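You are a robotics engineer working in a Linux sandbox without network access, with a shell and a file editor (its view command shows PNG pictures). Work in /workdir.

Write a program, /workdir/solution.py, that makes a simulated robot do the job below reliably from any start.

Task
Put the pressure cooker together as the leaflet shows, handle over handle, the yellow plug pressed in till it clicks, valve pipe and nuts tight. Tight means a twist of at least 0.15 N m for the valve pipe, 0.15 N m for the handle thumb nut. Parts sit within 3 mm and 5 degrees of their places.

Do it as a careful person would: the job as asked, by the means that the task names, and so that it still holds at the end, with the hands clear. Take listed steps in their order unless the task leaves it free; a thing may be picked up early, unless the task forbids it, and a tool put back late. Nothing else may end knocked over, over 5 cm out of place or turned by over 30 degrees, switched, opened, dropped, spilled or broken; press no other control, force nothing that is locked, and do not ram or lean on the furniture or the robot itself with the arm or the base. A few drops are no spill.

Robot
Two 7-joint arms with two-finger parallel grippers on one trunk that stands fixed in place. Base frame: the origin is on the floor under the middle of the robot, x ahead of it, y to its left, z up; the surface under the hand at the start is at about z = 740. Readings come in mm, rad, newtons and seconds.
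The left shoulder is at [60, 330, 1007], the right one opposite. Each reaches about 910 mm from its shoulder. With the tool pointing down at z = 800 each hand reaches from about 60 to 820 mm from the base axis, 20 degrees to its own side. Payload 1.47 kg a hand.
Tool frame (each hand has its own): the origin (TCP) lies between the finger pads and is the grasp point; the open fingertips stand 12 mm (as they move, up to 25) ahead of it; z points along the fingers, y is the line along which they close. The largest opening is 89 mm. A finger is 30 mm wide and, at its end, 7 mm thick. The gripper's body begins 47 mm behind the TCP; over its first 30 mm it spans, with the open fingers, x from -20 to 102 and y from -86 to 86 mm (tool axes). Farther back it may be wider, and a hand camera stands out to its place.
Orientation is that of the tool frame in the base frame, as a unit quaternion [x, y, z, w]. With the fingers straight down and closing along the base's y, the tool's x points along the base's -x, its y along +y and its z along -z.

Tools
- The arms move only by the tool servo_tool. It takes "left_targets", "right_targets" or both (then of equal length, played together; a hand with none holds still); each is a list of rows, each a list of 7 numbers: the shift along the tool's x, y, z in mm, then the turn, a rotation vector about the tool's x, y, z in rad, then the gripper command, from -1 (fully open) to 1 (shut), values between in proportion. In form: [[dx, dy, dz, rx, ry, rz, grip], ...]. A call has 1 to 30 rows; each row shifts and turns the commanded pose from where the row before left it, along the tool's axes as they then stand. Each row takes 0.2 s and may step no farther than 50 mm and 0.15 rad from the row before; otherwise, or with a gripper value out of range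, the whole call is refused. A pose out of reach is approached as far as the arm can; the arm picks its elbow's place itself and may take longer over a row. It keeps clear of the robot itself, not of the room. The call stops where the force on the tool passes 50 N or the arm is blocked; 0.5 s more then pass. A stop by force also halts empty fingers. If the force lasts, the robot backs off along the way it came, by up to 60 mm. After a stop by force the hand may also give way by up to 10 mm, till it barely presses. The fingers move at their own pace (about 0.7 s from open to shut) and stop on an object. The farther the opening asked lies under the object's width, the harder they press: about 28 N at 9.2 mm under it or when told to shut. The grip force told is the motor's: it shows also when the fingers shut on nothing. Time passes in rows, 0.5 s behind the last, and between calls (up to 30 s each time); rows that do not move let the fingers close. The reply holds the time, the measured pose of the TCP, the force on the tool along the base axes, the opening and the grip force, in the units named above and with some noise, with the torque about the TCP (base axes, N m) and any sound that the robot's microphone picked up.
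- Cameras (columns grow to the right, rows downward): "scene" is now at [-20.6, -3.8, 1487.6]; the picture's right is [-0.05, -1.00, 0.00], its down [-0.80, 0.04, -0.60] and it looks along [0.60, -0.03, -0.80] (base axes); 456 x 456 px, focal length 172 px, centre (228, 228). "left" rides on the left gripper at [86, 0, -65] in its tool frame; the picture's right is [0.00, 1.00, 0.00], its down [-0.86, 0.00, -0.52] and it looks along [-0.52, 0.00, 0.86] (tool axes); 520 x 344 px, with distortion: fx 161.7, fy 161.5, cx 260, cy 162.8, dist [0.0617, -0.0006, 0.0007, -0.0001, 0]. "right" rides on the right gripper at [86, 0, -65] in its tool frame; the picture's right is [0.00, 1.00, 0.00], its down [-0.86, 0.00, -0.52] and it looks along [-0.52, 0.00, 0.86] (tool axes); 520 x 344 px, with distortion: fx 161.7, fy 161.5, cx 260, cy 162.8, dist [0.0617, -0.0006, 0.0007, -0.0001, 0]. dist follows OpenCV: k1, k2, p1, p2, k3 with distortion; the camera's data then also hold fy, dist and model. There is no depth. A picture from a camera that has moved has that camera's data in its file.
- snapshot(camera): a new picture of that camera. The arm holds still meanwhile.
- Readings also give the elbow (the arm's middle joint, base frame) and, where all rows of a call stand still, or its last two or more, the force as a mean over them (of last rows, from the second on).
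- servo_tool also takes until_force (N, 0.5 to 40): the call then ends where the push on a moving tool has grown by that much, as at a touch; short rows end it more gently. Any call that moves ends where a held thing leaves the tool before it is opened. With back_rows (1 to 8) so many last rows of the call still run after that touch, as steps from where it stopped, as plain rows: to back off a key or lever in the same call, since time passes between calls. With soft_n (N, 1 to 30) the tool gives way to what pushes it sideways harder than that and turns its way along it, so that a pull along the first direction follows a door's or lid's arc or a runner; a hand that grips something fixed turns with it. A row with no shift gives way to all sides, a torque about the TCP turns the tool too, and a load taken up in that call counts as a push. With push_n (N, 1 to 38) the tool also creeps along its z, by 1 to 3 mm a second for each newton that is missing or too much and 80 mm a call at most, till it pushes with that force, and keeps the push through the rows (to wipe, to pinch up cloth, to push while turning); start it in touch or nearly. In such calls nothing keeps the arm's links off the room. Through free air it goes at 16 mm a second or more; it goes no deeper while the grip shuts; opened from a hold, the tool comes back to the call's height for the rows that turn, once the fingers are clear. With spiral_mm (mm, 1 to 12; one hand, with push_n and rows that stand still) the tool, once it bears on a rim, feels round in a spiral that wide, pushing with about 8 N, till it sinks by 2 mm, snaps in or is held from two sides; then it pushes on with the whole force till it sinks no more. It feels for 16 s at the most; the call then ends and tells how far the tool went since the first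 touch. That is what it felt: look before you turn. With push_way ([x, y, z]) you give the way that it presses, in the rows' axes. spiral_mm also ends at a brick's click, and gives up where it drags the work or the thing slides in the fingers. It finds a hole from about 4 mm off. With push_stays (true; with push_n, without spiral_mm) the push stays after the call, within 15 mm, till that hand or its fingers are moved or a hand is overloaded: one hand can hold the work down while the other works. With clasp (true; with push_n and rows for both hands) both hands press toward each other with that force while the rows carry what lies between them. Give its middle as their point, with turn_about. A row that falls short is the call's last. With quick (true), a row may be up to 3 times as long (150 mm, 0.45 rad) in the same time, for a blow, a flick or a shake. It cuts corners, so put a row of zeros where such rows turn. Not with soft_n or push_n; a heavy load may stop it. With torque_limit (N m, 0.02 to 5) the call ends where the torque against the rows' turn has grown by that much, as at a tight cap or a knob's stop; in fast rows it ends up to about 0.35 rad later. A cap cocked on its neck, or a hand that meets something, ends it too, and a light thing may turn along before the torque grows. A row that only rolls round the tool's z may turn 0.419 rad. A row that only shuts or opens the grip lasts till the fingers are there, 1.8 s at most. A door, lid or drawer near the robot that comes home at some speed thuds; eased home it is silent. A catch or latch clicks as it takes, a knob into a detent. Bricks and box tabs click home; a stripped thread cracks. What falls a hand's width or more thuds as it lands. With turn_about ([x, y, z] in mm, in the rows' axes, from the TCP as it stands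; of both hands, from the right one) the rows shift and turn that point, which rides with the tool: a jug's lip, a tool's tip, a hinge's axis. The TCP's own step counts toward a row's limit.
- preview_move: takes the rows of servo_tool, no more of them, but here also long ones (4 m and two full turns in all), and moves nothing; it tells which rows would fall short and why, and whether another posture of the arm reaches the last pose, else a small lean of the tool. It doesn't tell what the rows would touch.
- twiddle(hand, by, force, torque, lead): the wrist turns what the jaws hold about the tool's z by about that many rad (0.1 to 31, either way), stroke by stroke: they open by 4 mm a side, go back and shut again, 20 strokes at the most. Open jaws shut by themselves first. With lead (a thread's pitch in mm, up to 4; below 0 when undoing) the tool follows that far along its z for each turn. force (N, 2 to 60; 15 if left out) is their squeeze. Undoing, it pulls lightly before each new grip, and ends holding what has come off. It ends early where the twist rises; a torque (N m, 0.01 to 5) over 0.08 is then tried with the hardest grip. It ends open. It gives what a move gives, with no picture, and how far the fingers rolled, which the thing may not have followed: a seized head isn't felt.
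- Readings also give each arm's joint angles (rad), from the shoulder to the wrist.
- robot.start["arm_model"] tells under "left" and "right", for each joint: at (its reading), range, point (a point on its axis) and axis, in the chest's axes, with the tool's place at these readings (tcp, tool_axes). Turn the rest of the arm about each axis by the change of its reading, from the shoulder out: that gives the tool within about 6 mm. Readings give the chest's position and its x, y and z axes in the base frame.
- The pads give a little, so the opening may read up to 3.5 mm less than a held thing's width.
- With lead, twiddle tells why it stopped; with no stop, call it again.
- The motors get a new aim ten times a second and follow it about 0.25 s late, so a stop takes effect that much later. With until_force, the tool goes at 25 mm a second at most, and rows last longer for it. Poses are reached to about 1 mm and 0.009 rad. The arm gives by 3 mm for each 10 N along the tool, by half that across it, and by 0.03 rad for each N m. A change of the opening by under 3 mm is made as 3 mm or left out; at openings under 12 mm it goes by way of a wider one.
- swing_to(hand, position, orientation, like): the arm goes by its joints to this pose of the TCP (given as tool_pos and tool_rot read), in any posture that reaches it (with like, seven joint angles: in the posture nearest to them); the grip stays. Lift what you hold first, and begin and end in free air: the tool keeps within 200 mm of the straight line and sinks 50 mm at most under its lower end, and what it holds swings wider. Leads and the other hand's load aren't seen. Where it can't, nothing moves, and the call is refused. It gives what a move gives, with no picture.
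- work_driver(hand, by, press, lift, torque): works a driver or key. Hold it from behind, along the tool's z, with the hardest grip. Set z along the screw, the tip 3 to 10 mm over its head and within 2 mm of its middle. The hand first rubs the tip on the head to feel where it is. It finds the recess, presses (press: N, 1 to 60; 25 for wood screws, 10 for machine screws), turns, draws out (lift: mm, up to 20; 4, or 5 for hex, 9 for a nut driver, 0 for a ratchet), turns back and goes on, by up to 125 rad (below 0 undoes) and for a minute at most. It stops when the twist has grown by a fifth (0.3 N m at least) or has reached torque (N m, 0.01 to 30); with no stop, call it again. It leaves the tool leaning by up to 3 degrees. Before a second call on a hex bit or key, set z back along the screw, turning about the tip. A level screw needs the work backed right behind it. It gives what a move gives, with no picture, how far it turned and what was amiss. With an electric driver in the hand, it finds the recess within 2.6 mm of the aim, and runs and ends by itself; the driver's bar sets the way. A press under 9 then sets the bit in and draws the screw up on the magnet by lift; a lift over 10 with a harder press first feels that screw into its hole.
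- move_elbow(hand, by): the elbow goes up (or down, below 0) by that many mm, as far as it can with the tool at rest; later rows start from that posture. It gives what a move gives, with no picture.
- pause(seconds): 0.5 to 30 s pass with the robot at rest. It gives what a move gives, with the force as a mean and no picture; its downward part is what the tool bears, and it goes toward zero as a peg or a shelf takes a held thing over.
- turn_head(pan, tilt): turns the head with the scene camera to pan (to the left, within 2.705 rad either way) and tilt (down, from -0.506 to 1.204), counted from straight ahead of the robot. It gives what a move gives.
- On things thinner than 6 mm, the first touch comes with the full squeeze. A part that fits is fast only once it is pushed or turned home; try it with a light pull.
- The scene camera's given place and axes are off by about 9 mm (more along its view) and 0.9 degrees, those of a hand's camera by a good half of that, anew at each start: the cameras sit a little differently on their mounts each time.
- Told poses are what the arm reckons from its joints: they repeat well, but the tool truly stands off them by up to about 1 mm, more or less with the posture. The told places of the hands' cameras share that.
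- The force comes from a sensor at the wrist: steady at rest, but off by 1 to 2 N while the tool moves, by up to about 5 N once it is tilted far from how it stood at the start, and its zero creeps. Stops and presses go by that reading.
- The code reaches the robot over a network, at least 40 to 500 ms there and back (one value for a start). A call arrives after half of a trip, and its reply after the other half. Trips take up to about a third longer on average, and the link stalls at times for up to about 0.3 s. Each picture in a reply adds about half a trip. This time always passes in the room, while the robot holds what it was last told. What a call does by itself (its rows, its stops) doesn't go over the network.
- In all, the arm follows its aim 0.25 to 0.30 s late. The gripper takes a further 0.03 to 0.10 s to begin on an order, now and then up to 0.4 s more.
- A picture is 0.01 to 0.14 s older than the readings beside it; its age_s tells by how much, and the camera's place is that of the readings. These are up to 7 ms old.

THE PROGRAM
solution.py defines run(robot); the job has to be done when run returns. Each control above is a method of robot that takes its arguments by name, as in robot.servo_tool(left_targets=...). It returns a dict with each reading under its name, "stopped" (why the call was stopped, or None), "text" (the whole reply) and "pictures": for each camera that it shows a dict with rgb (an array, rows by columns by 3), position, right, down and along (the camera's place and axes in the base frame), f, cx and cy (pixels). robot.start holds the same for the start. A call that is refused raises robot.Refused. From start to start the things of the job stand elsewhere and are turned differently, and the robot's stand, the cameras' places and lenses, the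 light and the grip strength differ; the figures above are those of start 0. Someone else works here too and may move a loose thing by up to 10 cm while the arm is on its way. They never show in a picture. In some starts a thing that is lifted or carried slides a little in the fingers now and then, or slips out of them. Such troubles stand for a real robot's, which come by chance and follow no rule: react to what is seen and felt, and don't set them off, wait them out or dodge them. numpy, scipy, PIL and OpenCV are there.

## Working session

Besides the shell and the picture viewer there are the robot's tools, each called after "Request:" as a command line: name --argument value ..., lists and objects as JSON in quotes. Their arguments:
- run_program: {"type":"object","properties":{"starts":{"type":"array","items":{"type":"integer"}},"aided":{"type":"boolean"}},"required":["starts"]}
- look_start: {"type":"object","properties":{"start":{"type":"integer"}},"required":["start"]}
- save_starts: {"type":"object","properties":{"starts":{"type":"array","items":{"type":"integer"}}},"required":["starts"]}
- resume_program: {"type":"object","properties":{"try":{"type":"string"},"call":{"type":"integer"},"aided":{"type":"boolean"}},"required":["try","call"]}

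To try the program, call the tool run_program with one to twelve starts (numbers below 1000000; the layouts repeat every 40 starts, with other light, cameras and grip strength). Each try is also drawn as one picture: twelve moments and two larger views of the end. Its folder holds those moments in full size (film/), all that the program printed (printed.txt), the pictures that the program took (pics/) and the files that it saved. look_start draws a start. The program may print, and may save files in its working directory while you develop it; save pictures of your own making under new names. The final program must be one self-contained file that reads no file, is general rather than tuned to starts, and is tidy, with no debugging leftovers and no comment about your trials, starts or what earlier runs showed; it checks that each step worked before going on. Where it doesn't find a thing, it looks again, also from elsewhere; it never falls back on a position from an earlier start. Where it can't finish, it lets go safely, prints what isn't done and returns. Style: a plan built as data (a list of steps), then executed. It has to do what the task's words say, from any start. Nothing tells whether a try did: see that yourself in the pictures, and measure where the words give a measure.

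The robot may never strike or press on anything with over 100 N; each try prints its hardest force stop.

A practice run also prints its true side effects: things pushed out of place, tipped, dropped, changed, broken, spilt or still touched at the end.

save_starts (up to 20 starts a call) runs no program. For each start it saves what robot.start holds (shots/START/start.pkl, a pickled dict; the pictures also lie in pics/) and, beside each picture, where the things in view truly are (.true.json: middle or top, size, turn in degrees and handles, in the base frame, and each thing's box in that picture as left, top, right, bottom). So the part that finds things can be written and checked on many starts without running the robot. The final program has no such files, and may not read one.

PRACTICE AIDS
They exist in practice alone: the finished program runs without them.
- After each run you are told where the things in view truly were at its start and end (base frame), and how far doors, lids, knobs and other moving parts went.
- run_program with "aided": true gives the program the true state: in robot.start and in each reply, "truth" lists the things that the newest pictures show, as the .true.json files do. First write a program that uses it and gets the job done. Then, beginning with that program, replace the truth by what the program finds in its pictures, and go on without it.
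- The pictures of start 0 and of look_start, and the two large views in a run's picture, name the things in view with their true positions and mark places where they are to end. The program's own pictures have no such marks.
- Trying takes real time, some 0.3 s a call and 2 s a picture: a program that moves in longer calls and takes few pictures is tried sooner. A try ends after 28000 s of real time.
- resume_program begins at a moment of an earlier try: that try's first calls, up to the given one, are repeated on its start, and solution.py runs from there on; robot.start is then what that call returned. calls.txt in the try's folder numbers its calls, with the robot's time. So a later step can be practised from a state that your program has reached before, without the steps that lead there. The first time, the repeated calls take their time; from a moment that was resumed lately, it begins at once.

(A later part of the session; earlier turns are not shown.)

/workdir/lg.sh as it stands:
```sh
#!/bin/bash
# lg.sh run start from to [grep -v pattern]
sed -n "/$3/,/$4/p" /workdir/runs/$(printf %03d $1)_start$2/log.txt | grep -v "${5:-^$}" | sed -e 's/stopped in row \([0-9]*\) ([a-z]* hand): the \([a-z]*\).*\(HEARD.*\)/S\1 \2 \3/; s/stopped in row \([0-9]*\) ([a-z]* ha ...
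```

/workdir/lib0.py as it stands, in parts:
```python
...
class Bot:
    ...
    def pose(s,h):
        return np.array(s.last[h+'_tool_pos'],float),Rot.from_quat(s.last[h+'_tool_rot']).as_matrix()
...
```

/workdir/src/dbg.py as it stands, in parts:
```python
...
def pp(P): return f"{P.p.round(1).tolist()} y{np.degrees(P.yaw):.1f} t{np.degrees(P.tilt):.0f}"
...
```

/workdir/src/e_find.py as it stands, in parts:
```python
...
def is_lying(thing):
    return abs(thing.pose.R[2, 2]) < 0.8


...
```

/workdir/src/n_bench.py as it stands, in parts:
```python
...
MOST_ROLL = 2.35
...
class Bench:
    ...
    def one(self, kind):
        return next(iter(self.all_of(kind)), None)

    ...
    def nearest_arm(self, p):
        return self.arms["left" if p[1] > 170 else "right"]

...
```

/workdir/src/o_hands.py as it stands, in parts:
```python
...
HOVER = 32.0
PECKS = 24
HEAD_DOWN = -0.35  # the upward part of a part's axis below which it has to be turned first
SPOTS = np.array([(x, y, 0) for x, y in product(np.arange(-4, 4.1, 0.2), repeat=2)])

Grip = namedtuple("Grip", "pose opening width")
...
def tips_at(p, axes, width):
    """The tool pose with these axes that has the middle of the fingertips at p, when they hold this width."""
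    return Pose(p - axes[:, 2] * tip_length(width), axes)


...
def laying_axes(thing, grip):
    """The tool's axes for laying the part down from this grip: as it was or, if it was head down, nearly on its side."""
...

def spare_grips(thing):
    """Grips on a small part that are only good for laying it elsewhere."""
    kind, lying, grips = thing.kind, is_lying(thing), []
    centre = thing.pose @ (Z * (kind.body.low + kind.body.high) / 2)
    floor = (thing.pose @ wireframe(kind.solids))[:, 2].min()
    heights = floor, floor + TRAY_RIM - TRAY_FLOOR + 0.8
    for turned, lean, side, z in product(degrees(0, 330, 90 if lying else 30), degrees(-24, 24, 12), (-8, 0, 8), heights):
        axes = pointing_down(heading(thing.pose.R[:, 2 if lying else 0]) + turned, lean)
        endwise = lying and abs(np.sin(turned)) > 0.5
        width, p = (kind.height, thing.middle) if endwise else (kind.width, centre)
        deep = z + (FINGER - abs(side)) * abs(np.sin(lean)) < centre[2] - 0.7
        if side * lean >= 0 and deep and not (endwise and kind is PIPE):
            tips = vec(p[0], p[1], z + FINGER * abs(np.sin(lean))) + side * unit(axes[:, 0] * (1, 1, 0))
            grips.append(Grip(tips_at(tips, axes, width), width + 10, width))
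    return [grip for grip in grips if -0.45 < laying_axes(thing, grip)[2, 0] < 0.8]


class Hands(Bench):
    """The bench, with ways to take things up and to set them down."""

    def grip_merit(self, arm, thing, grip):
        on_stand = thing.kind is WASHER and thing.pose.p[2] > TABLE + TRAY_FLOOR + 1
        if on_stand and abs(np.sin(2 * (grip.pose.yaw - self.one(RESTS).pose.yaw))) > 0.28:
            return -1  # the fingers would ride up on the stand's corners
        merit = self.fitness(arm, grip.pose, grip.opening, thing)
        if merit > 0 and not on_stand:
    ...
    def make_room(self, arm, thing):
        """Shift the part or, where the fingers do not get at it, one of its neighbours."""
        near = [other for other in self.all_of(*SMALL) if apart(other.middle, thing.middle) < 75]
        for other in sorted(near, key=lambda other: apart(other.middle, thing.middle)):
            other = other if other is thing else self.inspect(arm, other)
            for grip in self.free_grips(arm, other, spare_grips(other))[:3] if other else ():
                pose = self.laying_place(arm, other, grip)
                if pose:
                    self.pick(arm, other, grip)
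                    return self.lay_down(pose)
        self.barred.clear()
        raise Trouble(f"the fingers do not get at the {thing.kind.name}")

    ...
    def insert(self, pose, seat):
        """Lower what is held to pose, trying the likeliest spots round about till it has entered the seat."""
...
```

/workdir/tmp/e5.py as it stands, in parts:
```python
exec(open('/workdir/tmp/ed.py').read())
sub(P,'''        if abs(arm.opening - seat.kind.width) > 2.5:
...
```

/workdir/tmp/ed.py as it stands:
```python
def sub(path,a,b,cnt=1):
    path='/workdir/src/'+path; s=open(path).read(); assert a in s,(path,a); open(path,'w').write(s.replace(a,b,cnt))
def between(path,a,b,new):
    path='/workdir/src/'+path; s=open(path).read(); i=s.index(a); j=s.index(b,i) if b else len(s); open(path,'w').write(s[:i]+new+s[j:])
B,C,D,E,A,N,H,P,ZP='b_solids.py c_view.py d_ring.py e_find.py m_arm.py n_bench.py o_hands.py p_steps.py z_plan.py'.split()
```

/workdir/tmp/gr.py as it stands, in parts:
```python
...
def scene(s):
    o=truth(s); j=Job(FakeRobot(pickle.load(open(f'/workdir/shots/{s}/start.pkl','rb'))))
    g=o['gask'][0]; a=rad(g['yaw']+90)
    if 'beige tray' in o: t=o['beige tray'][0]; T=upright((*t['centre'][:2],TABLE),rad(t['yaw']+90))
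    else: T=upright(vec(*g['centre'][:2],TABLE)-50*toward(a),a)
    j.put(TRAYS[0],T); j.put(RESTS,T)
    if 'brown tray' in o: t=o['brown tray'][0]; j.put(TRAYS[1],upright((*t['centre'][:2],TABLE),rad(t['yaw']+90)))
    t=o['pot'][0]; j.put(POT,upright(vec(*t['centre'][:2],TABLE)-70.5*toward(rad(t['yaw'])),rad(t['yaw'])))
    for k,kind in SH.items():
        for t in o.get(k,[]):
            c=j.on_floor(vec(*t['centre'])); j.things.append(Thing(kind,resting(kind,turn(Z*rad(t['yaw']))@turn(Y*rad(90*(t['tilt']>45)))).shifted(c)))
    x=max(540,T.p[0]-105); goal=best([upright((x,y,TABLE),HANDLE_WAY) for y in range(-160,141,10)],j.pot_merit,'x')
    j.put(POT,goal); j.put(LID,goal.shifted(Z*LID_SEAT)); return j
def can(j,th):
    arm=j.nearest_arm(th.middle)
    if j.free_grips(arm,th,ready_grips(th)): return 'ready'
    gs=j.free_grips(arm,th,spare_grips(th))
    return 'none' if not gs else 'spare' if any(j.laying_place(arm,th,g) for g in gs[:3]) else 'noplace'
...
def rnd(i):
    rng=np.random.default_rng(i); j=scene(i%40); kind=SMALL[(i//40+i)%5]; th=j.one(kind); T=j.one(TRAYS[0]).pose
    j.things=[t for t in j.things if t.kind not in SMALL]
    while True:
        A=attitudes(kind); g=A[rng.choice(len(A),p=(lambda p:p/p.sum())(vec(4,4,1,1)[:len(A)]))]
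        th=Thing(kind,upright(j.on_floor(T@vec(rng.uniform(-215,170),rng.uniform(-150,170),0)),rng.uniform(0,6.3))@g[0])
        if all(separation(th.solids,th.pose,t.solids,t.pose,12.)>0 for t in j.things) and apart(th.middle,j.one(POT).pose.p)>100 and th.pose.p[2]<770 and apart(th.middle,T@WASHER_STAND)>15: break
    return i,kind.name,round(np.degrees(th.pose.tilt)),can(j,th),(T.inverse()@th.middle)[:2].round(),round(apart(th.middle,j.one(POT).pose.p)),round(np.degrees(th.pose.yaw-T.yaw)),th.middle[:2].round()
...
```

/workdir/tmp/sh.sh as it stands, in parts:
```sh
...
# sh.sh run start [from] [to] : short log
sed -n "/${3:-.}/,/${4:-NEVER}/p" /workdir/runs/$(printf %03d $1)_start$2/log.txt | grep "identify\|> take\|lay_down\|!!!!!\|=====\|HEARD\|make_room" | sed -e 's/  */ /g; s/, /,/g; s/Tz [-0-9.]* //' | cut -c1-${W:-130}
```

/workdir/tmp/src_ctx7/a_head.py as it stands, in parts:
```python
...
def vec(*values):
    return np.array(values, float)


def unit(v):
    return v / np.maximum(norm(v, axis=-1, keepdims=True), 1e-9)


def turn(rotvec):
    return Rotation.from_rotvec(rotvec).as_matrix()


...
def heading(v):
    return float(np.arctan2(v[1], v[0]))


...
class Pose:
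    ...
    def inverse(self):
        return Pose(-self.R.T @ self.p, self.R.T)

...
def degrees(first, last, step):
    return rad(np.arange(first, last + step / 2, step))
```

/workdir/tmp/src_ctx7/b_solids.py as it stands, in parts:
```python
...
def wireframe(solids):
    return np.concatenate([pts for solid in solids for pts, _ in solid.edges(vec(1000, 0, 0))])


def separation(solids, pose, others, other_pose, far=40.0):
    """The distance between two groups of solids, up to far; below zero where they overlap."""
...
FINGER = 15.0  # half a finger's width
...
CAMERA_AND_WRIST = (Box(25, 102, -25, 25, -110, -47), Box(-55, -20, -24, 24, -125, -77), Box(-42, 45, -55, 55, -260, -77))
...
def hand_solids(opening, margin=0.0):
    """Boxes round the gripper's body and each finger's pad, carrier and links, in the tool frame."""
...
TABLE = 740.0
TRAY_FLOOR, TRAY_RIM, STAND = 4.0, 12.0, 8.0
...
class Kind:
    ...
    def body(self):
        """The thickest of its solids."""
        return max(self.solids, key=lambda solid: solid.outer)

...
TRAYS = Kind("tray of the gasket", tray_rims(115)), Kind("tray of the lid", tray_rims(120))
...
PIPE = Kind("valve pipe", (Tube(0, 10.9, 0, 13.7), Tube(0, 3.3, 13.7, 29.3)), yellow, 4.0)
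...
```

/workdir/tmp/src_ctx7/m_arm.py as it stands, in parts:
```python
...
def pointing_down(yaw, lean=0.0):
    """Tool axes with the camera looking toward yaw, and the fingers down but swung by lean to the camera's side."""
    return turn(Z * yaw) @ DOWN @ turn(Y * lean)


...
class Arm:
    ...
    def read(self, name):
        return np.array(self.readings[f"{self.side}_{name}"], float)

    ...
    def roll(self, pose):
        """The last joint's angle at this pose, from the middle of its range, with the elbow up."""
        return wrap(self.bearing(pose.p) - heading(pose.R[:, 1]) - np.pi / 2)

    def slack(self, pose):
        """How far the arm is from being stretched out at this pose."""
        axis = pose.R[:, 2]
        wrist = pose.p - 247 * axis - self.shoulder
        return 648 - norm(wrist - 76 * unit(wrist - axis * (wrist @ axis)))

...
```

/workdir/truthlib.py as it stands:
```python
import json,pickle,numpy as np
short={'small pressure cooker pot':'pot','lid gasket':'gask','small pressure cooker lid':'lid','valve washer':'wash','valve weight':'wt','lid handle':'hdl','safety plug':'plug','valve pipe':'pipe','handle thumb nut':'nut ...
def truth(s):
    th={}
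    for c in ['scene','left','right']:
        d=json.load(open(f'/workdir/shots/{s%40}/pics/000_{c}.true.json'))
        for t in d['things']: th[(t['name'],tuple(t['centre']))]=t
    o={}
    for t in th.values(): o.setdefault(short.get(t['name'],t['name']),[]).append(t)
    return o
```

```bash
cd /workdir; cat > tmp/e6.py <<'E'
exec(open('tmp/ed.py').read())
between(H,"def spare_grips","class Hands",'''def spare_grips(thing, rim_way):
    """Grips on a small part that are only good for laying it elsewhere: leaning, off-centre, or over the tray's rim."""
    kind, lying, grips = thing.kind, is_lying(thing), []
    centre = thing.pose @ (Z * (kind.body.low + kind.body.high) / 2)
    floor = (thing.pose @ wireframe(kind.solids))[:, 2].min()
    for turned, lean, cant, side, z in product(degrees(0, 330, 90 if lying else 30), degrees(-24, 24, 12),
                                               degrees(-20, 20, 20) if lying else [0], (-10, 0, 10), (floor, OVER_RIM)):
        axes = pointing_down((heading(thing.pose.R[:, 2]) if lying else rim_way) + turned, lean) @ turn(X * cant)
        endwise = lying and abs(np.sin(turned)) > 0.5
        width, p = (kind.height, thing.middle) if endwise else (kind.width, centre)
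        aside = vec(p[0], p[1], z + FINGER * abs(np.sin(lean))) + side * unit(axes[:, 0] * (1, 1, 0))
        tips = aside + Z * (width / 2 + 12) * abs(np.sin(cant))
        tips += axes[:, 1] * ((p - tips) @ axes[:, 1])
        deep = (tips - centre) @ axes[:, 2] > 0.7
        if side * lean >= 0 and deep and not (endwise and (cant or kind is PIPE)):
            grips.append(Grip(tips_at(tips, axes, width), width + 10, width))
    return [grip for grip in grips if -0.45 < laying_axes(thing, grip)[2, 0] < 0.8]


''')
sub(H,"PECKS = 24\n","PECKS = 24\nOVER_RIM = TABLE + TRAY_RIM + 1.3\n")
sub(H,"spare_grips(other)","spare_grips(other, self.one(TRAYS[0]).pose.yaw)")
E
python3 tmp/e6.py; sed -i 's/spare_grips(th)/spare_grips(th,j.one(TRAYS[0]).pose.yaw)/' tmp/gr.py; time python3 tmp/gr.py LR 300 | sed -e "s/'[a-z ]* spare',\? \?//g; s/([0-9]*, \[\]), //g"
```

```text
[(36, ['valve pipe none', ]), (37, [])]
Counter({'ready': 167, 'spare': 111, 'none': 22})
12 valve pipe 0 none [149. -89.] 397 68 [ 755. -344.]
22 valve pipe 90 none [165. 123.] 279 -58 [ 780. -162.]
28 weight 90 none [126.  95.] 294 14 [ 793. -199.]
34 nut 90 none [ 89. 132.] 267 -35 [ 754. -103.]
36 washer 0 none [-62. 136.] 130 146 [ 553. -149.]
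37 valve pipe 0 none [-42. 164.] 107 23 [ 573. -121.]
61 valve pipe 0 none [82. 65.] 339 -104 [ 697. -320.]
84 washer 0 none [132.  90.] 294 -41 [ 797. -195.]
109 washer 0 none [109.  90.] 296 120 [ 774. -195.]
118 plug 180 none [146. -61.] 452 -102 [ 811. -346.]
143 washer 0 none [125. -26.] 348 42 [ 788. -231.]
147 plug 180 none [86. 53.] 299 19 [ 701. -182.]
158 washer 0 none [164. -39.] 445 -3 [ 829. -324.]
170 nut 90 none [154. 125.] 327 -12 [ 819. -160.]
220 plug 180 none [-145.  137.] 121 151 [470. -98.]
231 washer 0 none [ 120. -101.] 481 147 [ 785. -436.]
236 washer 0 none [-94. 144.] 122 -95 [ 521. -141.]
249 plug 180 none [164. 150.] 265 -166 [ 779. -135.]
254 plug 90 none [-14.  90.] 262 65 [ 651. -195.]
255 washer 0 none [-31.  99.] 211 -150 [ 584. -136.]
285 valve pipe 0 none [-122.  158.] 106 19 [496. -77.]
293 plug 180 none [135. -99.] 420 -37 [ 750. -384.]
real	1m11.004s
user	2m18.459s
sys	0m0.168s
```

```bash
cd /workdir; cat > tmp/gr2.py <<'E'
sys_argv=None
src=open('/workdir/tmp/gr.py').read().split("if __name__")[0]; exec(src)
def why(j,th):
    arm=j.nearest_arm(th.middle); R=[]; T=j.one(TRAYS[0]).pose
    print(th.kind.name,pp(th.pose),'in tray',T.inverse()@th.middle,pp(T))
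    for g in spare_grips(th,T.yaw):
        hand=hand_solids(g.opening)+CAMERA_AND_WRIST
        d={t.kind.name[:5]:round(d,1) for t in j.things if t is not th for d in [separation(hand,g.pose,t.solids,t.pose,12.)] if d<1.5}
        R.append((min([arm.slack(g.pose)/3,20*(MOST_ROLL-abs(arm.roll(g.pose))),*[x-1.5 for x in d.values()]]),pp(g.pose),round(arm.slack(g.pose)),round(arm.roll(g.pose),2),d))
    for r in sorted(R,key=lambda r:-r[0])[:4]: print('  ',*r[1:])
j=scene(36); why(j,j.one(PIPE))
can=lambda j,th: why(j,th)
for i in map(int,sys.argv[1:]): rnd(i)
E
python3 tmp/gr2.py 12 61 34 254 37
```

```text
valve pipe [783.3, -295.1, 750.9] y-25.0 t90 in tray [181.6  -16.3   10.89] [615.0, -285.0, 740.0] y0.0 t0
   [793.3, -290.8, 775.4] y-25.0 t149 22 0.64 {}
   [786.5, -305.5, 775.4] y-25.0 t149 106 0.32 {'tray ': -1.0}
   [793.3, -290.8, 775.4] y155.0 t149 22 -2.5 {}
   [793.3, -290.8, 775.4] y155.0 t149 22 -2.5 {}
valve pipe [754.6, -344.1, 744.0] y64.7 t0 in tray [149.5  -89.42  18.65] [610.0, -247.0, 740.0] y-3.0 t0
   [754.3, -349.3, 771.5] y-93.0 t168 29 1.6 {'tray ': 1.0}
   [754.6, -344.1, 768.9] y-93.0 t180 29 1.6 {'tray ': 1.0}
   [754.9, -339.0, 771.5] y-93.0 t168 25 1.61 {'tray ': 1.0}
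   [754.6, -344.0, 772.8] y-93.0 t156 19 1.6 {'tray ': 1.0}
valve pipe [697.2, -320.2, 744.0] y-104.0 t0 in tray [82.2  64.77 18.65] [615.0, -385.0, 740.0] y0.0 t0
   [692.2, -311.6, 768.9] y-60.0 t180 91 1.08 {'rests': -1.4}
   [692.2, -311.6, 768.9] y120.0 t180 91 -2.07 {'rests': -1.4}
   [697.3, -320.2, 772.8] y30.0 t156 -8 -0.51 {'rests': -1.5}
   [692.2, -328.9, 768.9] y-120.0 t180 92 2.1 {'rests': -2.1}
nut [747.1, -98.6, 750.5] y-35.2 t90 in tray [ 88.59 131.83  10.5 ] [665.0, -235.0, 740.0] y0.0 t0
   [756.4, -99.2, 767.5] y54.8 t168 30 -0.64 {'tray ': -0.7}
   [753.5, -103.3, 768.9] y54.8 t156 68 -0.64 {'tray ': -1.3}
   [753.5, -103.3, 768.9] y-125.2 t156 68 2.5 {'tray ': -1.3}
   [756.4, -99.2, 767.5] y-125.2 t168 30 2.51 {'tray ': -0.7}
plug [647.3, -204.1, 751.9] y64.7 t90 in tray [-13.51  89.75  11.88] [665.0, -285.0, 740.0] y0.0 t0
   [664.9, -186.1, 774.4] y64.7 t160 31 -0.9 {}
   [664.9, -186.1, 774.4] y-115.3 t160 31 2.25 {}
   [664.9, -186.1, 774.4] y-115.3 t160 31 2.25 {}
   [660.6, -195.1, 774.4] y-115.3 t160 36 2.23 {'rests': -0.3}
valve pipe [573.3, -121.2, 740.0] y23.3 t0 in tray [-41.71 163.8   14.65] [615.0, -285.0, 740.0] y0.0 t0
   [573.3, -121.3, 768.8] y-60.0 t156 147 1.43 {'pot': -1.6, 'lid': -9.9}
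   [573.3, -121.3, 768.8] y-90.0 t156 199 1.96 {'pot': -1.6, 'lid': -10.7}
   [573.4, -121.3, 768.8] y-30.0 t156 100 0.91 {'pot': -8.2, 'lid': -14.6}
   [573.3, -126.4, 767.5] y-90.0 t168 188 1.95 {'pot': -9.8, 'lid': -17.2}
```

```bash
cd /workdir; ls -d runs/*_start36 runs/*_start76; for d in runs/*_start36 runs/*_start76; do echo $d; head -3 $d/printed.txt | cut -c1-120; grep "take right valve" $d/log.txt 2>/dev/null | head -3| cut -c1-150; done; python3 - <<'E'
import sys; sys.path.insert(0,'/workdir')
from truthlib import *
for s in (7,11,33,36): print(truth(s)['pipe'][0])
E
```

```text
runs/025_start76
runs/035_start36
runs/035_start36
The pressure cooker is put together.
 369.0   > take right valve pipe [808.9, -302.8, 750.9] y151.4 t90 ([805.3, -300.9, 767.5] y-28.6 t168, 31.80, 21.80)
 399.9  > take right valve pipe [522.4, -208.3, 754.9] y-57.6 t90 ([534.4, -227.3, 770.7] y-57.6 t172, 37.80, 21.80)
runs/025_start76
mount [-3.9724, -0.8169, 8.1344, -0.0053, -0.0048, -0.0067] [ 665.2 -286.3  752. ] 0.10316507306148034
{'name': 'valve pipe', 'centre': [825.0, -194.0, 751.0], 'size': [22.0, 22.0, 30.0], 'yaw': -154.0, 'tilt': 90, 'foot_top_z': [740.0, 762.0], 'box': [258, 222, 264, 229]}
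{'name': 'valve pipe', 'centre': [829.0, -345.0, 751.0], 'size': [22.0, 22.0, 30.0], 'yaw': 37.0, 'tilt': 90, 'foot_top_z': [740.0, 762.0], 'box': [224, 225, 231, 231]}
{'name': 'valve pipe', 'centre': [734.0, -165.0, 755.0], 'size': [22.0, 22.0, 30.0], 'yaw': 27.0, 'tilt': 90, 'foot_top_z': [744.0, 766.0], 'box': [269, 199, 277, 209]}
{'name': 'valve pipe', 'centre': [795.0, -298.0, 751.0], 'size': [22.0, 22.0, 30.0], 'yaw': -25.0, 'tilt': 90, 'foot_top_z': [740.0, 762.0], 'box': [233, 220, 239, 227]}
```

Request:
look_start --start 36

```text
t: 0.0
left_tool_pos: [378.8, 99.8, 1113.3]
left_tool_rot: [0.0, 1.0, 0.0, 0.0]
left_force: [0.0, 0.0, 0.0]
left_wrist_torque: [0.0, 0.01, 0.0]
left_gripper_width: 88.8
left_grip_force: 0.0
left_joint angles: [0.679, -0.276, -0.044, 1.906, -0.012, 1.511, -2.505]
left_elbow: [39.1, 349.9, 1303.1]
right_tool_pos: [333.0, -206.3, 1125.9]
right_tool_rot: [-0.001, 1.0, 0.001, 0.0]
right_force: [0.0, 0.1, 0.1]
right_wrist_torque: [-0.01, 0.0, 0.0]
right_gripper_width: 88.8
right_grip_force: 0.1
right_joint angles: [1.114, -0.667, -0.433, 2.096, -0.262, 1.662, -2.402]
right_elbow: [15.9, -468.9, 1267.2]
chest position: [-0.2, -0.2, 1006.9]
chest axes: [[1.0, -0.0004, 0.0], [0.0004, 1.0, 0.0], [0.0, 0.0, 1.0]]
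head pan, tilt: [0.12, 0.892]
pictures: runs/052_start36/pics/000_scene.png, runs/052_start36/pics/000_right.png, runs/052_start36/pics/000_left.png
```

```bash
cd /workdir; sed -i "s/turn(Y\*rad(90\*(t/turn(Y*rad(-90*(t/" tmp/gr.py; python3 tmp/gr.py L | sed -e "s/'[a-z ]* spare',\? \?//g; s/([0-9]*, \[\]),\? \?//g"; W=150 ./lg.sh 51 38 "take left lid" "fell short" "fit \|small" | head -70
```

```text
[(5, ['plug none', ]), ]
 270.1 > take left lid [731.5,329.3,744.0] y171.7 t0 ([731.5,329.3,791.6] y-8.3 t180,56,27.90)
 273.0 . left  [667.1 270.1 892.9] F [-0.8 0.5 -0.3] Tz 0.02 w 55.7 
 279.5 look #32 left [731.3,329.9,823.8] y-8.0 t180 w 55.7 | lid[708,333,767]y172t0
 282.6 . left {uf: 5} [730.9 329.8 794.9] F [-0.4 0.4 -0.1] Tz 0.01 w 55.7 
 285.4 . left {uf: 4} [731.8 329.2 791. ] F [-0.8 0.4 -0.1] Tz 0.02 w 55.7 
 287.7 . left  [732. 329.2 791.5] F [-1.1 0. -0.2] Tz -0.06 w 28.1 
 287.7 < take [-0.5,0.0,47.5] y179.8 t180
 294.2 look #33 left [563.6,38.5,936.5] y-59.9 t180 w 28.1 | gasket[563,40,861]y-90t0 lid[552,59,905]y121t4
 294.2 > insert [563.2,39.5,853.3] y120.3 t0 seat lid
 300.8 . left {uf: 5} [563.7 39.4 906.9] F [-0.3 -0.4 -1.9] Tz 0.06 w 28.1 S11 force
 311.5 . left {uf: 5} [562.6 37.7 906.9] F [-0.7 0. -2.2] Tz 0.04 w 28.1 S9 force
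 322.5 . left {uf: 5} [561.6 39.3 906.7] F [-0.5 0.1 -2.2] Tz -0.06 w 28.1 S9 force
 333.0 . left {uf: 5} [565.1 38.5 906.6] F [-0.9 0.5 -2.4] Tz 0.01 w 28.1 S9 force
 343.7 . left {uf: 5} [563.4 40.7 906.8] F [-0.9 -0.2 -2.5] Tz 0.02 w 28.1 S9 force
 350.4 . left {uf: 5} [565. 35.7 906.6] F [-0.8 0. -2.7] Tz 0.0 w 28.1 S9 force
 356.1 . left {uf: 5} [565.2 40.3 907. ] F [-1.3 -0.7 -2.4] Tz -0.01 w 28.1 S9 force
 362.8 . left {uf: 5} [561.6 41. 908.1] F [-0.1 -0.7 -3.1] Tz -0.03 w 28.1 S9 force
 368.3 . left {uf: 5} [561. 37.6 906.8] F [ 1.8 -0.2 -2.3] Tz -0.08 w 28.1 S10 force
 379.4 . left {uf: 5} [563. 35.1 906.6] F [-0.9 0.2 -2.1] Tz -0.01 w 28.1 S9 force
 389.4 . left {uf: 5} [563.7 42.5 910.6] F [-0.8 -1.1 -2.8] Tz 0.0 w 28.1 S6 force
 397.3 . left {uf: 5} [567.3 38.2 906.9] F [-1.1 0. -2.9] Tz -0.02 w 28.1 S8 force
 403.8 . left {uf: 5} [559.7 39.7 909.5] F [ 0.2 -0.2 -3.8] Tz -0.02 w 28.1 S7 force
 412.9 . left {uf: 5} [566.3 42.6 912. ] F [-1.5 -0.1 -3.3] Tz 0.02 w 28.1 S6 force
 419.8 . left {uf: 5} [567.7 39.9 908.3] F [-1. 0.1 -3. ] Tz -0.02 w 28.1 S9 force
 425.4 . left {uf: 5} [560.8 35.5 914.7] F [-0.5 0.8 1.7] Tz -0.01 w 7.7 S4 force
 425.4 ! insert Trouble(the lid slipped out of the fingers)
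 425.4 !!!!! set the lid on Trouble(the lid slipped out of the fingers)
 425.4 > recover
 425.4 > back_off
 426.9 . left  [561.1 35.6 914.5] F [-0.2 0.8 1.6] Tz -0.01 w 19.9 
 428.9 ===== set the lid on
 428.9 > find pot left
 434.3 look #34 left [477.8,52.1,997.2] y30.4 t180 w 19.9 | 
 434.3 spot_turn 116 score 0.26
 438.5 look #35 left [477.8,52.0,997.2] y30.4 t180 w 19.9 | 
 438.5 spot_turn 116 score 0.26
 438.5 > survey [0. 0. 0.]
 444.0 look #36 left [561.4,328.8,1028.1] y-0.1 t160 w 19.9 | 
 447.9 . right  [ 560.3 -322.2 1028.9] F [ 0. -0.5 0.3] Tz 0.03 w 19.9 
 449.5 look #37 right [560.3,-322.5,1028.9] y0.0 t160 w 19.9 | 
 453.4 . left  [ 401.5 449.2 1019.5] F [-0.9 0.1 -0.5] Tz -0.01 w 19.9 
 456.5 . right  [ 579.7 -1.9 1058.1] F [-0.2 -0.4 -0.4] Tz 0.03 w 19.9 
 458.0 look #38 right [579.6,-2.0,1058.3] y0.0 t160 w 19.9 | 
 458.0 spot_turn 120 score 0.27
 458.0 spot_turn 48 score 0.10
 472.4 . left  [479.7 53.7 997.6] F [-1.2 0.5 -0.7] Tz -0.01 w 19.9 
 473.8 look #39 left [479.6,53.5,997.3] y29.9 t180 w 19.9 | 
 473.8 spot_turn 115 score 0.25
 478.8 look #40 left [479.4,52.5,997.3] y29.9 t180 w 19.9 | 
 478.8 spot_turn 114 score 0.22
 478.8 > survey [-90. 70. -20.]
 484.9 look #41 left [470.3,399.3,1008.5] y-0.2 t160 w 19.9 | 
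 488.8 . right  [ 471.1 -252.3 1008.7] F [-0.1 -0.8 -0.1] Tz 0.05 w 19.9 
 490.4 look #42 right [471.1,-252.2,1008.8] y-0.1 t160 w 19.9 | 
 493.0 . left  [ 399.6 450.3 1019.8] F [-1.1 0.5 -0.7] Tz 0.0 w 19.9 
 495.9 . right  [ 490.6 68.4 1039.1] F [ 0.2 -1.1 -0.1] Tz 0.05 w 19.9 
 497.4 look #43 right [490.4,67.9,1039.2] y-0.3 t160 w 19.9 | 
 497.4 spot_turn -162 score 0.07
 497.4 spot_turn -127 score 0.12
 510.4 . left  [478.9 51.9 997. ] F [-1. 0.4 -0.3] Tz -0.01 w 19.9 
 511.9 look #44 left [478.5,52.2,996.7] y29.7 t180 w 19.9 | 
 511.9 spot_turn 114 score 0.21
 515.9 look #45 left [478.5,52.3,996.6] y30.3 t180 w 19.9 | 
 515.9 spot_turn 115 score 0.24
 515.9 > survey [ 70. -70. -20.]
 521.1 look #46 left [630.2,259.0,1008.8] y0.0 t160 w 19.9 | 
 525.3 . right  [ 629.9 -392.6 1008.4] F [-0.1 -0.7 -0.1] Tz 0.05 w 19.9 
 526.9 look #47 right [629.9,-392.4,1008.4] y0.0 t160 w 19.9 | 
 531.2 . left  [ 400.8 449.4 1019.6] F [-0.7 0.2 -0.3] Tz -0.02 w 19.9 
 534.3 . right  [ 651. -70.8 1039.1] F [-0.1 -0.4 0.2] Tz 0.04 w 19.9 
```

```bash
cd /workdir; cat tmp/slips.py; for r in 035 037 044 051; do python3 tmp/slips.py $r 2>&1 | cut -c1-140; done; ls -d runs/0[3-5]* | sed 's/_start.*//' | uniq -c | tr '\n' ' '
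```

```text
import glob,re,sys
for f in sorted(glob.glob('/workdir/runs/*/log.txt')):
    if int(f.split('/')[-2][:3])<int(sys.argv[1]): continue
    L=open(f).read().split('\n'); last=None
    for i,l in enumerate(L):
        if '> take' in l: last=l
        if '< take' in l: t0=float(l.split()[0])
        if ' . ' in l and 'held thing left' in l or ('slipped' in l and '!!!!!' in l):
            m=re.search(r'take (\w+) ([a-z ]+) (\[.*?\])',last); nxt=next((x for x in L[i:] if '> take' in x and m[2] in x),'')
            print(f.split('/')[-2],m[1],m[2],m[3],'dt',round(float(l.split()[0])-t0,1),'at',re.findall(r'\[.*?\]',l)[:1],'->',re.findall(r'\[.*?\] y\S+ t\d+',nxt)[:1])
035_start21 right valve pipe [685.3, -419.8, 744.0] dt 3.0 at ['[ 673.5 -395.3  938.8]'] -> ['[677.7, -376.7, 759.8] y-138.7 t116']
037_start10 left handle [568.3, 523.1, 744.0] dt 2.9 at ['[560.  400.9 937.1]'] -> ['[647.1, 514.6, 744.0] y-115.5 t0']
037_start21 right weight [624.4, -384.7, 744.0] dt 1.3 at ['[ 624.6 -384.6  803.6]'] -> ['[624.3, -386.7, 744.0] y0.0 t0']
037_start21 right weight [624.3, -386.7, 744.0] dt 2.8 at ['[ 625.5 -385.9  947.3]'] -> ['[627.5, -385.3, 744.0] y0.0 t0']
044_start20 right washer [689.4, -199.3, 752.0] dt 74.0 at ['[ 689.5 -198.9  778. ]'] -> ['[690.0, -218.4, 744.0] y0.0 t0']
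044_start24 right washer [688.9, -251.8, 752.0] dt 76.9 at ['[ 688.7 -252.1  777.3]'] -> ['[693.2, -275.1, 744.0] y0.0 t0']
044_start25 right weight [675.0, -335.4, 744.0] dt 2.8 at ['[ 674.6 -336.1  946.8]'] -> ['[677.0, -262.5, 757.9] y-91.2 t90']
044_start25 right weight [680.5, -286.0, 744.0] dt 2.7 at ['[ 679.6 -285.9  948.8]'] -> []
044_start29 right gasket [714.6, -285.3, 752.0] dt 3.2 at ['[ 717.3 -160.2  909.3]'] -> ['[721.5, -253.4, 752.0] y0.0 t0']
047_start34 right washer [662.4, -205.9, 744.0] dt 2.8 at ['[ 651.2 -216.9  849.2]'] -> ['[650.5, -209.9, 744.0] y0.0 t0']
047_start34 right washer [650.5, -209.9, 744.0] dt 3.7 at ['[ 675.  -204.4  904.9]'] -> []
047_start34 right weight [676.1, -235.6, 744.0] dt 2.9 at ['[ 620.7 -262.   918.2]'] -> ['[709.5, -208.6, 757.9] y-45.2 t90']
051_start20 right valve pipe [619.1, -323.5, 744.0] dt 141.1 at [] -> []
051_start34 right weight [675.6, -235.5, 744.0] dt 3.3 at ['[ 653.1 -175.   966.7]'] -> ['[815.3, -262.6, 757.9] y116.2 t90']
051_start38 left lid [731.5, 329.3, 744.0] dt 137.7 at [] -> []
037_start10 left handle [568.3, 523.1, 744.0] dt 2.9 at ['[560.  400.9 937.1]'] -> ['[647.1, 514.6, 744.0] y-115.5 t0']
037_start21 right weight [624.4, -384.7, 744.0] dt 1.3 at ['[ 624.6 -384.6  803.6]'] -> ['[624.3, -386.7, 744.0] y0.0 t0']
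037_start21 right weight [624.3, -386.7, 744.0] dt 2.8 at ['[ 625.5 -385.9  947.3]'] -> ['[627.5, -385.3, 744.0] y0.0 t0']
044_start20 right washer [689.4, -199.3, 752.0] dt 74.0 at ['[ 689.5 -198.9  778. ]'] -> ['[690.0, -218.4, 744.0] y0.0 t0']
044_start24 right washer [688.9, -251.8, 752.0] dt 76.9 at ['[ 688.7 -252.1  777.3]'] -> ['[693.2, -275.1, 744.0] y0.0 t0']
044_start25 right weight [675.0, -335.4, 744.0] dt 2.8 at ['[ 674.6 -336.1  946.8]'] -> ['[677.0, -262.5, 757.9] y-91.2 t90']
044_start25 right weight [680.5, -286.0, 744.0] dt 2.7 at ['[ 679.6 -285.9  948.8]'] -> []
044_start29 right gasket [714.6, -285.3, 752.0] dt 3.2 at ['[ 717.3 -160.2  909.3]'] -> ['[721.5, -253.4, 752.0] y0.0 t0']
047_start34 right washer [662.4, -205.9, 744.0] dt 2.8 at ['[ 651.2 -216.9  849.2]'] -> ['[650.5, -209.9, 744.0] y0.0 t0']
047_start34 right washer [650.5, -209.9, 744.0] dt 3.7 at ['[ 675.  -204.4  904.9]'] -> []
047_start34 right weight [676.1, -235.6, 744.0] dt 2.9 at ['[ 620.7 -262.   918.2]'] -> ['[709.5, -208.6, 757.9] y-45.2 t90']
051_start20 right valve pipe [619.1, -323.5, 744.0] dt 141.1 at [] -> []
051_start34 right weight [675.6, -235.5, 744.0] dt 3.3 at ['[ 653.1 -175.   966.7]'] -> ['[815.3, -262.6, 757.9] y116.2 t90']
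051_start38 left lid [731.5, 329.3, 744.0] dt 137.7 at [] -> []
044_start20 right washer [689.4, -199.3, 752.0] dt 74.0 at ['[ 689.5 -198.9  778. ]'] -> ['[690.0, -218.4, 744.0] y0.0 t0']
044_start24 right washer [688.9, -251.8, 752.0] dt 76.9 at ['[ 688.7 -252.1  777.3]'] -> ['[693.2, -275.1, 744.0] y0.0 t0']
044_start25 right weight [675.0, -335.4, 744.0] dt 2.8 at ['[ 674.6 -336.1  946.8]'] -> ['[677.0, -262.5, 757.9] y-91.2 t90']
044_start25 right weight [680.5, -286.0, 744.0] dt 2.7 at ['[ 679.6 -285.9  948.8]'] -> []
044_start29 right gasket [714.6, -285.3, 752.0] dt 3.2 at ['[ 717.3 -160.2  909.3]'] -> ['[721.5, -253.4, 752.0] y0.0 t0']
047_start34 right washer [662.4, -205.9, 744.0] dt 2.8 at ['[ 651.2 -216.9  849.2]'] -> ['[650.5, -209.9, 744.0] y0.0 t0']
047_start34 right washer [650.5, -209.9, 744.0] dt 3.7 at ['[ 675.  -204.4  904.9]'] -> []
047_start34 right weight [676.1, -235.6, 744.0] dt 2.9 at ['[ 620.7 -262.   918.2]'] -> ['[709.5, -208.6, 757.9] y-45.2 t90']
051_start20 right valve pipe [619.1, -323.5, 744.0] dt 141.1 at [] -> []
051_start34 right weight [675.6, -235.5, 744.0] dt 3.3 at ['[ 653.1 -175.   966.7]'] -> ['[815.3, -262.6, 757.9] y116.2 t90']
051_start38 left lid [731.5, 329.3, 744.0] dt 137.7 at [] -> []
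051_start20 right valve pipe [619.1, -323.5, 744.0] dt 141.1 at [] -> []
051_start34 right weight [675.6, -235.5, 744.0] dt 3.3 at ['[ 653.1 -175.   966.7]'] -> ['[815.3, -262.6, 757.9] y116.2 t90']
051_start38 left lid [731.5, 329.3, 744.0] dt 137.7 at [] -> []
      1 runs/030       1 runs/031       6 runs/032       6 runs/033       1 runs/034      12 runs/035       1 runs/036      12 runs/037       1 runs/038       1 runs/039       1 runs/040       1 runs/041       1 runs/042       1 runs/043      12 runs/044       1 runs/045       1 runs/046       4 runs/047       1 runs/048       1 runs/049       1 runs/050      12 runs/051       1 runs/052 
```

```bash
cd /workdir; W=150 ./lg.sh 51 12 "take left handle" "did not go" "fit \|small" | cut -c1-200 | head -24; W=250 ./lg.sh 51 12 "take left handle" "did not go" | grep look
```

```text
 826.4 > take left handle [474.9,545.6,744.0] y-88.8 t0 ([477.5,423.6,770.6] y91.2 t180,46,27.50)
 829.0 . left  [407.9 379.1 876.4] F [-0.7 -0.9 0.1] Tz 0.0 w 46.3 
 835.1 look #76 left [477.4,422.9,803.3] y91.1 t180 w 46.3 | handle[478,387,753]y-89t0
 837.9 . left {uf: 5} [477.5 423. 773.9] F [-0.3 -0.5 -0.3] Tz 0.01 w 46.3 
 840.3 . left {uf: 4} [477.5 423.8 770.9] F [-0.6 -0.8 0.2] Tz 0.02 w 46.3 
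 841.9 . left  [477.3 423.8 770.9] F [-0.4 -1. 0.1] Tz 0.01 w 28.1 
 841.9 < take [121.9,0.0,26.6] y179.9 t180
 851.6 look #77 left [469.8,76.0,938.3] y-52.3 t180 w 28.1 | lid[531,0,877]y122t0 handle[447,105,921]y128t0
 851.6 > insert [543.4,-20.2,870.3] y127.6 t0 seat handle
 860.5 . left {uf: 4} [470. 76.8 920.8] F [-1.1 -0.4 0.3] Tz 0.0 w 28.1 S8 force
 869.5 . left {uf: 4} [469.3 76.1 920.7] F [-0.7 -0.8 0. ] Tz 0.0 w 28.1 S6 force
 878.7 . left {uf: 4} [470.2 76.3 920.7] F [-0.8 -0.8 0.2] Tz 0.01 w 28.1 S6 force
 887.8 . left {uf: 4} [469.8 76.7 920.9] F [-1.1 -0.6 0.5] Tz 0.01 w 28.1 S6 force
 896.8 . left {uf: 4} [469.6 76.8 920.8] F [-0.9 -0.6 0.1] Tz 0.01 w 28.1 S5 force
 905.9 . left {uf: 4} [468.7 76.3 921. ] F [-0.8 -0.3 0.3] Tz 0.01 w 28.1 S6 force
 914.7 . left {uf: 4} [469.2 77.3 920.8] F [-0.9 -0.5 -0.1] Tz 0.01 w 28.1 S5 force
 923.4 . left {uf: 4} [469.4 74.2 920.7] F [-0.3 -0.8 0.1] Tz 0.0 w 28.1 S5 force
 932.2 . left {uf: 4} [468.7 75.4 920.9] F [-0.6 -0.5 -0.2] Tz 0.0 w 28.1 S5 force
 941.2 . left {uf: 4} [470.1 75. 920.9] F [-1.1 -0.4 0.5] Tz 0.01 w 28.1 S6 force
 948.8 . left {uf: 4} [468.7 76.9 920.8] F [-0.4 -1. -0.2] Tz 0.01 w 28.1 S5 force
 957.9 . left {uf: 4} [468.1 76.5 920.6] F [-1.1 -0.2 0.3] Tz 0.01 w 28.1 S6 force
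 962.2 . left {uf: 4} [470.2 78. 920.9] F [-0.8 -0.8 0.3] Tz 0.02 w 28.1 S5 force
 971.2 . left {uf: 4} [468.3 77.2 920.7] F [-0.3 -0.9 0.2] Tz 0.01 w 28.1 S6 force
 980.1 . left {uf: 4} [468.5 76.1 920.9] F [-0.2 -0.6 0. ] Tz 0.0 w 28.1 S5 force
 835.1 look #76 left [477.4,422.9,803.3] y91.1 t180 w 46.3 | handle[478,387,753]y-89t0
 851.6 look #77 left [469.8,76.0,938.3] y-52.3 t180 w 28.1 | lid[531,0,877]y122t0 handle[447,105,921]y128t0
1130.8 look #84 left [478.3,423.2,803.6] y91.0 t180 w 46.3 | handle[479,387,753]y-89t0
1147.7 look #85 left [477.6,83.7,939.5] y-58.3 t180 w 28.1 | lid[531,-1,877]y122t0 handle[458,115,921]y122t0
1171.2 look #86 right [457.7,-9.8,1003.0] y32.0 t180 w 40.3 | 
1177.4 look #87 right [437.3,23.9,964.5] y31.5 t180 w 40.3 | 
1185.0 look #88 right [399.0,-164.4,820.8] y0.1 t180 w 40.3 | nut[469,-163,752]y51t0
1192.6 look #89 right [398.3,-269.7,821.1] y0.1 t180 w 40.3 | nut[492,-259,752]y-19t0
1203.2 look #90 left [542.4,-32.2,980.5] y78.6 t180 w 46.3 | lid[531,0,876]y122t0 washer[543,-20,890]y-97t0 weight[543,-20,919]y-93t0 plug[569,-63,884]y-126t0 pipe[543,-20,907]y35t0
1212.9 look #91 left [552.8,-12.8,980.9] y-150.5 t180 w 46.3 | lid[531,0,876]y122t0 washer[543,-20,890]y-97t0 weight[543,-20,919]y-93t0 plug[569,-63,884]y-126t0 pipe[543,-20,907]y35t0
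1219.1 look #92 left [532.9,-13.6,980.6] y-36.1 t180 w 46.3 | lid[531,0,876]y122t0 washer[543,-20,890]y-97t0 weight[543,-20,919]y-93t0 plug[569,-63,884]y-126t0 pipe[543,-20,907]y35t0
1234.8 look #93 right [437.1,24.0,964.0] y31.6 t180 w 40.3 | 
1242.1 look #94 right [424.9,-262.1,823.2] y-0.1 t180 w 40.3 | nut[492,-259,752]y-19t0
1248.9 look #95 right [425.5,-366.5,823.3] y-0.1 t180 w 40.3 | 
1257.5 look #96 right [490.4,-259.4,808.5] y-0.1 t180 w 37.2 | nut[469,-163,752]y51t0 nut[492,-259,752]y-19t0
1278.5 look #97 right [492.9,58.3,942.0] y140.2 t180 w 21.6 | lid[531,0,876]y122t0 washer[543,-20,890]y-97t0 weight[543,-20,919]y-93t0 handle[459,115,879]y122t0 pipe[543,-20,907]y35t0 nut[492,60,917]y122t0
1307.4 look #98 right [437.2,23.0,964.5] y31.8 t180 w 30.4 | nut[494,58,895]y-95t0
1366.3 look #99 right [437.4,21.3,965.6] y32.2 t180 w 30.4 | nut[494,58,893]y-95t0
1426.8 look #100 right [437.0,22.6,965.9] y31.9 t180 w 30.4 | nut[494,58,891]y-95t0
1479.7 look #101 right [437.6,22.8,964.9] y31.7 t180 w 30.4 | nut[493,59,890]y127t0
1526.5 look #102 right [435.9,23.0,964.4] y31.3 t180 w 30.4 | nut[493,58,890]y110t0
1543.5 look #103 right [414.0,58.6,963.8] y31.3 t180 w 40.0 | handle[459,114,879]y121t0 nut[493,58,890]y110t0
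1550.1 look #104 right [399.3,-163.3,821.0] y0.1 t180 w 40.0 | nut[469,-163,752]y51t0
1557.4 look #105 right [399.0,-268.5,821.4] y0.1 t180 w 40.0 | 
1572.7 look #106 left [540.7,-34.1,982.4] y78.6 t180 w 59.5 | lid[530,-2,876]y122t0 washer[543,-22,890]y-97t0 weight[543,-22,919]y-93t0 plug[568,-64,884]y-126t0 pipe[542,-22,907]y35t0
1581.7 look #107 left [552.5,-16.2,982.1] y-150.9 t180 w 59.5 | lid[530,-2,876]y122t0 washer[543,-22,890]y-97t0 weight[543,-22,919]y-93t0 plug[568,-64,884]y-126t0 pipe[542,-22,907]y35t0
1587.8 look #108 left [532.6,-16.5,982.3] y-36.4 t180 w 59.5 | lid[530,-2,876]y122t0 washer[543,-22,890]y-97t0 weight[543,-22,919]y-93t0 plug[568,-64,884]y-126t0 pipe[542,-22,907]y35t0
1603.9 look #109 right [414.4,56.8,964.7] y31.8 t180 w 40.0 | handle[459,114,879]y121t0 nut[493,58,890]y110t0
1610.5 look #110 right [401.2,-163.8,821.0] y0.1 t180 w 40.0 | nut[469,-163,752]y51t0
1617.8 look #111 right [401.2,-268.9,820.8] y-0.2 t180 w 40.0 | 
1629.1 look #112 left [541.7,-34.8,982.9] y78.6 t180 w 59.5 | lid[530,-2,876]y122t0 washer[543,-22,890]y-97t0 weight[543,-22,919]y-93t0 plug[568,-64,884]y-126t0 pipe[542,-22,907]y35t0
1638.0 look #113 left [552.4,-15.8,983.6] y-150.6 t180 w 59.5 | lid[530,-2,876]y122t0 washer[543,-22,890]y-97t0 weight[543,-22,919]y-93t0 plug[568,-64,884]y-126t0 pipe[542,-22,907]y35t0
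1644.2 look #114 left [533.0,-16.2,982.9] y-35.7 t180 w 59.5 | lid[530,-2,876]y122t0 washer[543,-22,890]y-97t0 weight[543,-22,919]y-93t0 plug[568,-64,884]y-126t0 pipe[542,-22,907]y35t0
1660.9 look #115 right [414.2,56.7,964.7] y32.0 t180 w 40.0 | handle[459,114,879]y121t0 nut[493,58,890]y110t0
1667.5 look #116 right [400.8,-165.0,822.0] y0.1 t180 w 40.0 | nut[469,-163,752]y51t0
1675.5 look #117 right [401.0,-268.8,822.0] y0.1 t180 w 40.0 | 
1687.0 look #118 left [541.8,-33.2,983.8] y78.6 t180 w 59.5 | lid[530,-2,876]y122t0 washer[543,-22,890]y-97t0 weight[543,-22,919]y-93t0 plug[568,-64,884]y-126t0 pipe[542,-22,907]y35t0
1696.0 look #119 left [552.4,-15.6,983.3] y-150.6 t180 w 59.5 | lid[530,-2,876]y122t0 washer[543,-22,890]y-97t0 weight[543,-22,919]y-93t0 plug[568,-64,884]y-126t0 pipe[542,-22,907]y35t0
1702.2 look #120 left [532.1,-15.7,983.9] y-36.2 t180 w 59.5 | lid[530,-2,876]y122t0 washer[543,-22,890]y-97t0 weight[543,-22,919]y-93t0 plug[568,-64,884]y-126t0 pipe[542,-22,907]y35t0
1717.8 look #121 right [414.7,56.8,964.0] y31.6 t180 w 40.0 | handle[459,114,879]y121t0 nut[493,58,890]y110t0
1725.3 look #122 right [401.2,-163.8,821.2] y0.0 t180 w 40.0 | nut[469,-163,752]y51t0
1732.3 look #123 right [400.6,-269.0,821.2] y0.0 t180 w 40.0 | 
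1748.3 look #124 left [539.8,-34.3,982.7] y78.7 t180 w 59.5 | lid[530,-2,876]y122t0 washer[543,-22,890]y-97t0 weight[543,-22,919]y-93t0 plug[568,-64,884]y-126t0 pipe[542,-22,907]y35t0
1757.3 look #125 left [551.9,-15.4,982.7] y-150.6 t180 w 59.5 | lid[530,-2,876]y122t0 weight[543,-22,919]y-93t0 plug[568,-64,884]y-126t0 pipe[542,-22,907]y35t0
1763.4 look #126 left [532.0,-15.8,982.3] y-36.4 t180 w 59.5 | lid[530,-2,876]y122t0 washer[543,-22,890]y-97t0 weight[543,-22,919]y-93t0 plug[568,-64,884]y-126t0 pipe[542,-22,907]y35t0
1779.4 look #127 right [415.0,57.7,963.4] y32.0 t180 w 40.0 | handle[459,114,879]y121t0 nut[493,58,890]y110t0
1786.0 look #128 right [401.4,-164.9,821.2] y-0.3 t180 w 40.0 | nut[469,-163,752]y51t0
1793.2 look #129 right [401.3,-269.7,821.8] y-0.3 t180 w 40.0 | 
1804.6 look #130 left [541.3,-32.3,985.7] y78.6 t180 w 59.5 | lid[530,-2,876]y122t0 washer[543,-22,890]y-97t0 weight[543,-22,919]y-93t0 plug[568,-64,884]y-126t0 pipe[542,-22,907]y35t0
1813.6 look #131 left [552.5,-14.8,985.6] y-150.5 t180 w 59.5 | lid[530,-2,876]y122t0 weight[543,-22,919]y-93t0 plug[568,-64,884]y-126t0 pipe[542,-22,907]y35t0
1820.5 look #132 left [532.9,-16.3,984.4] y-35.9 t180 w 59.5 | lid[530,-2,876]y122t0 washer[543,-22,890]y-97t0 weight[543,-22,919]y-93t0 plug[568,-64,884]y-126t0 pipe[542,-22,907]y35t0
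1836.2 look #133 right [414.7,57.3,964.1] y31.9 t180 w 40.0 | handle[459,114,879]y121t0 nut[493,58,890]y110t0
1842.9 look #134 right [400.9,-164.6,820.7] y0.2 t180 w 40.0 | nut[469,-163,752]y51t0
1850.1 look #135 right [401.1,-269.2,821.1] y0.1 t180 w 40.0 | 
```

```bash
cd /workdir; W=110 ./lg.sh 51 12 "== put the lid handle" "find handle" | head -8; echo; W=110 ./lg.sh 51 20 "== screw the valve" "slipped" "fit \|small\|spot_t\|cover\|find" | sed 's/Tz [-0-9.]* //; s/| .*\(pipe[^ ]*\).*/\1/' | awk 'NR<32' | cut -c1-110; grep -B3 -A3 "F \[.*[3-5][0-9]\.[0-9].*\] .*S[0-9]* \|50 N\|passes" runs/051_start25/log.txt | head -0; grep -n "stopped" runs/051_start25/log.txt | grep -v "until_force\|torque_limit" | cut -c1-220
```

```text
 807.8 ===== put the lid handle on
 807.8 > bears seat handle
 807.8 < bears False
 807.8 > sight left seat handle
 816.1 . left  [425.5 40.2 968.9] F [-0.4 -0.4 -0.2] Tz 0.0 w 60.3 
 819.5 look #74 left [424.6,40.2,964.8] y31.8 t180 w 60.3 | 
 819.5 spot_turn 128 score 0.18
 819.5 fit [543.4,-20.2,853.3] y127.6 t0 share 0.52

 412.2 ===== screw the valve pipe tight
 412.2 > sight right seat valve pipe
 415.1 look #51 right [487.9,-43.6,969.9] y31.3 t180 w 34.0 | lid[533,12,877]y121t0 washer[545,-9,891]y-90t0 p
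 415.1 < sight [544.4,-8.1,891.9] y121.2 t0
 421.4 look #52 right [616.6,-270.2,828.4] y-0.3 t180 w 34.0 pipe[620,-325,759]y-
 425.4 look #53 right [551.4,-325.8,828.5] y-0.2 t180 w 34.0 pipe[620,-325,759]y-89t0
 430.8 look #54 right [551.1,-220.9,828.5] y-0.1 t180 w 34.0 | weight[625,-235,757]y-90t0
 430.8 identify valve pipe [619.1,-323.5,744.0] y0.0 t0 [ 619.1 -323.5 758.6]
 430.8 > take right valve pipe [619.1,-323.5,744.0] y0.0 t0 ([619.1,-323.5,772.9] y-75.0 t180,37.80,21.80)
 432.4 . right  [ 551.1 -220.9 828.5] F [-0.1 -0.8 0. ] w 38.1 
 438.2 look #55 right [618.9,-323.9,805.2] y-74.8 t180 w 38.1 pipe[620,-325,759]y
 440.2 . right {uf: 5} [ 619.3 -324.4 776.3] F [-0.1 -0.7 0. ] w 38.1 
 445.3 . right {uf: 4} [ 619.2 -323. 772.9] F [-0.4 -0.6 0.1] w 38.1 
 446.3 . right  [ 619.2 -323. 772.7] F [-0.3 -0.7 0.2] w 21.6 
 446.3 < take [0.4,0.0,28.7] y-75.1 t180
 456.0 look #56 right [544.2,-8.8,943.4] y134.8 t180 w 21.6 | gasket[544,-9,861]y-89t0 lid[533,12,877]y121t0 w
 456.0 > insert [544.4,-8.1,891.9] y-150.0 t0 seat valve pipe
 462.0 . right {uf: 3} [544.2 -8.6 929.3] F [-0.1 -0.5 0.1] w 21.6 S6 force
 465.8 . right {uf: 3} [545. -8.1 929.6] F [-0.3 -0.6 0.3] w 21.6 S4 force
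 471.8 . right {uf: 3} [545.7 -9. 929.6] F [ 0. -0.6 0.2] w 21.6 S4 force
 477.9 . right {uf: 3} [544.9 -7.1 931.4] F [ 0.5 -0.5 -0.4] w 21.6 S4 force
 481.8 . right {uf: 3} [545. -8.7 929.8] F [-0.3 -0.7 0.2] w 21.6 S5 force
 486.2 . right {uf: 3} [544.1 -8. 931.9] F [-0.1 -1.7 0. ] w 21.6 S3 force
 492.0 . right {uf: 3} [544.3 -9.8 930. ] F [-0.2 -0.6 0.5] w 21.6 S6 force
 498.0 . right {uf: 3} [545.5 -7.8 932.9] F [-0.1 -0.6 0.3] w 21.6 S3 force
 501.1 . right {uf: 3} [544.2 -9. 931.4] F [ 0. -0.9 -0.6] w 21.6 S5 force
 507.7 . right {uf: 3} [543.8 -8.4 930.2] F [ 0.2 -0.7 0.7] w 21.6 S6 force
 513.1 . right {uf: 3} [544. -7.1 932.3] F [-0.3 -0.6 -0.2] w 21.6 S3 force
 516.8 . right {uf: 3} [545.6 -9.6 933.7] F [-0.4 -0.8 0.3] w 21.6 S4 force
 524.1 . right {uf: 3} [543.8 -9.2 931.2] F [ 0.2 -0.4 0.4] w 21.6 S6 force
 527.6 . right {uf: 3} [545.9 -8.4 934.3] F [-0.5 -0.5 0.4] w 21.6 S3 force
```

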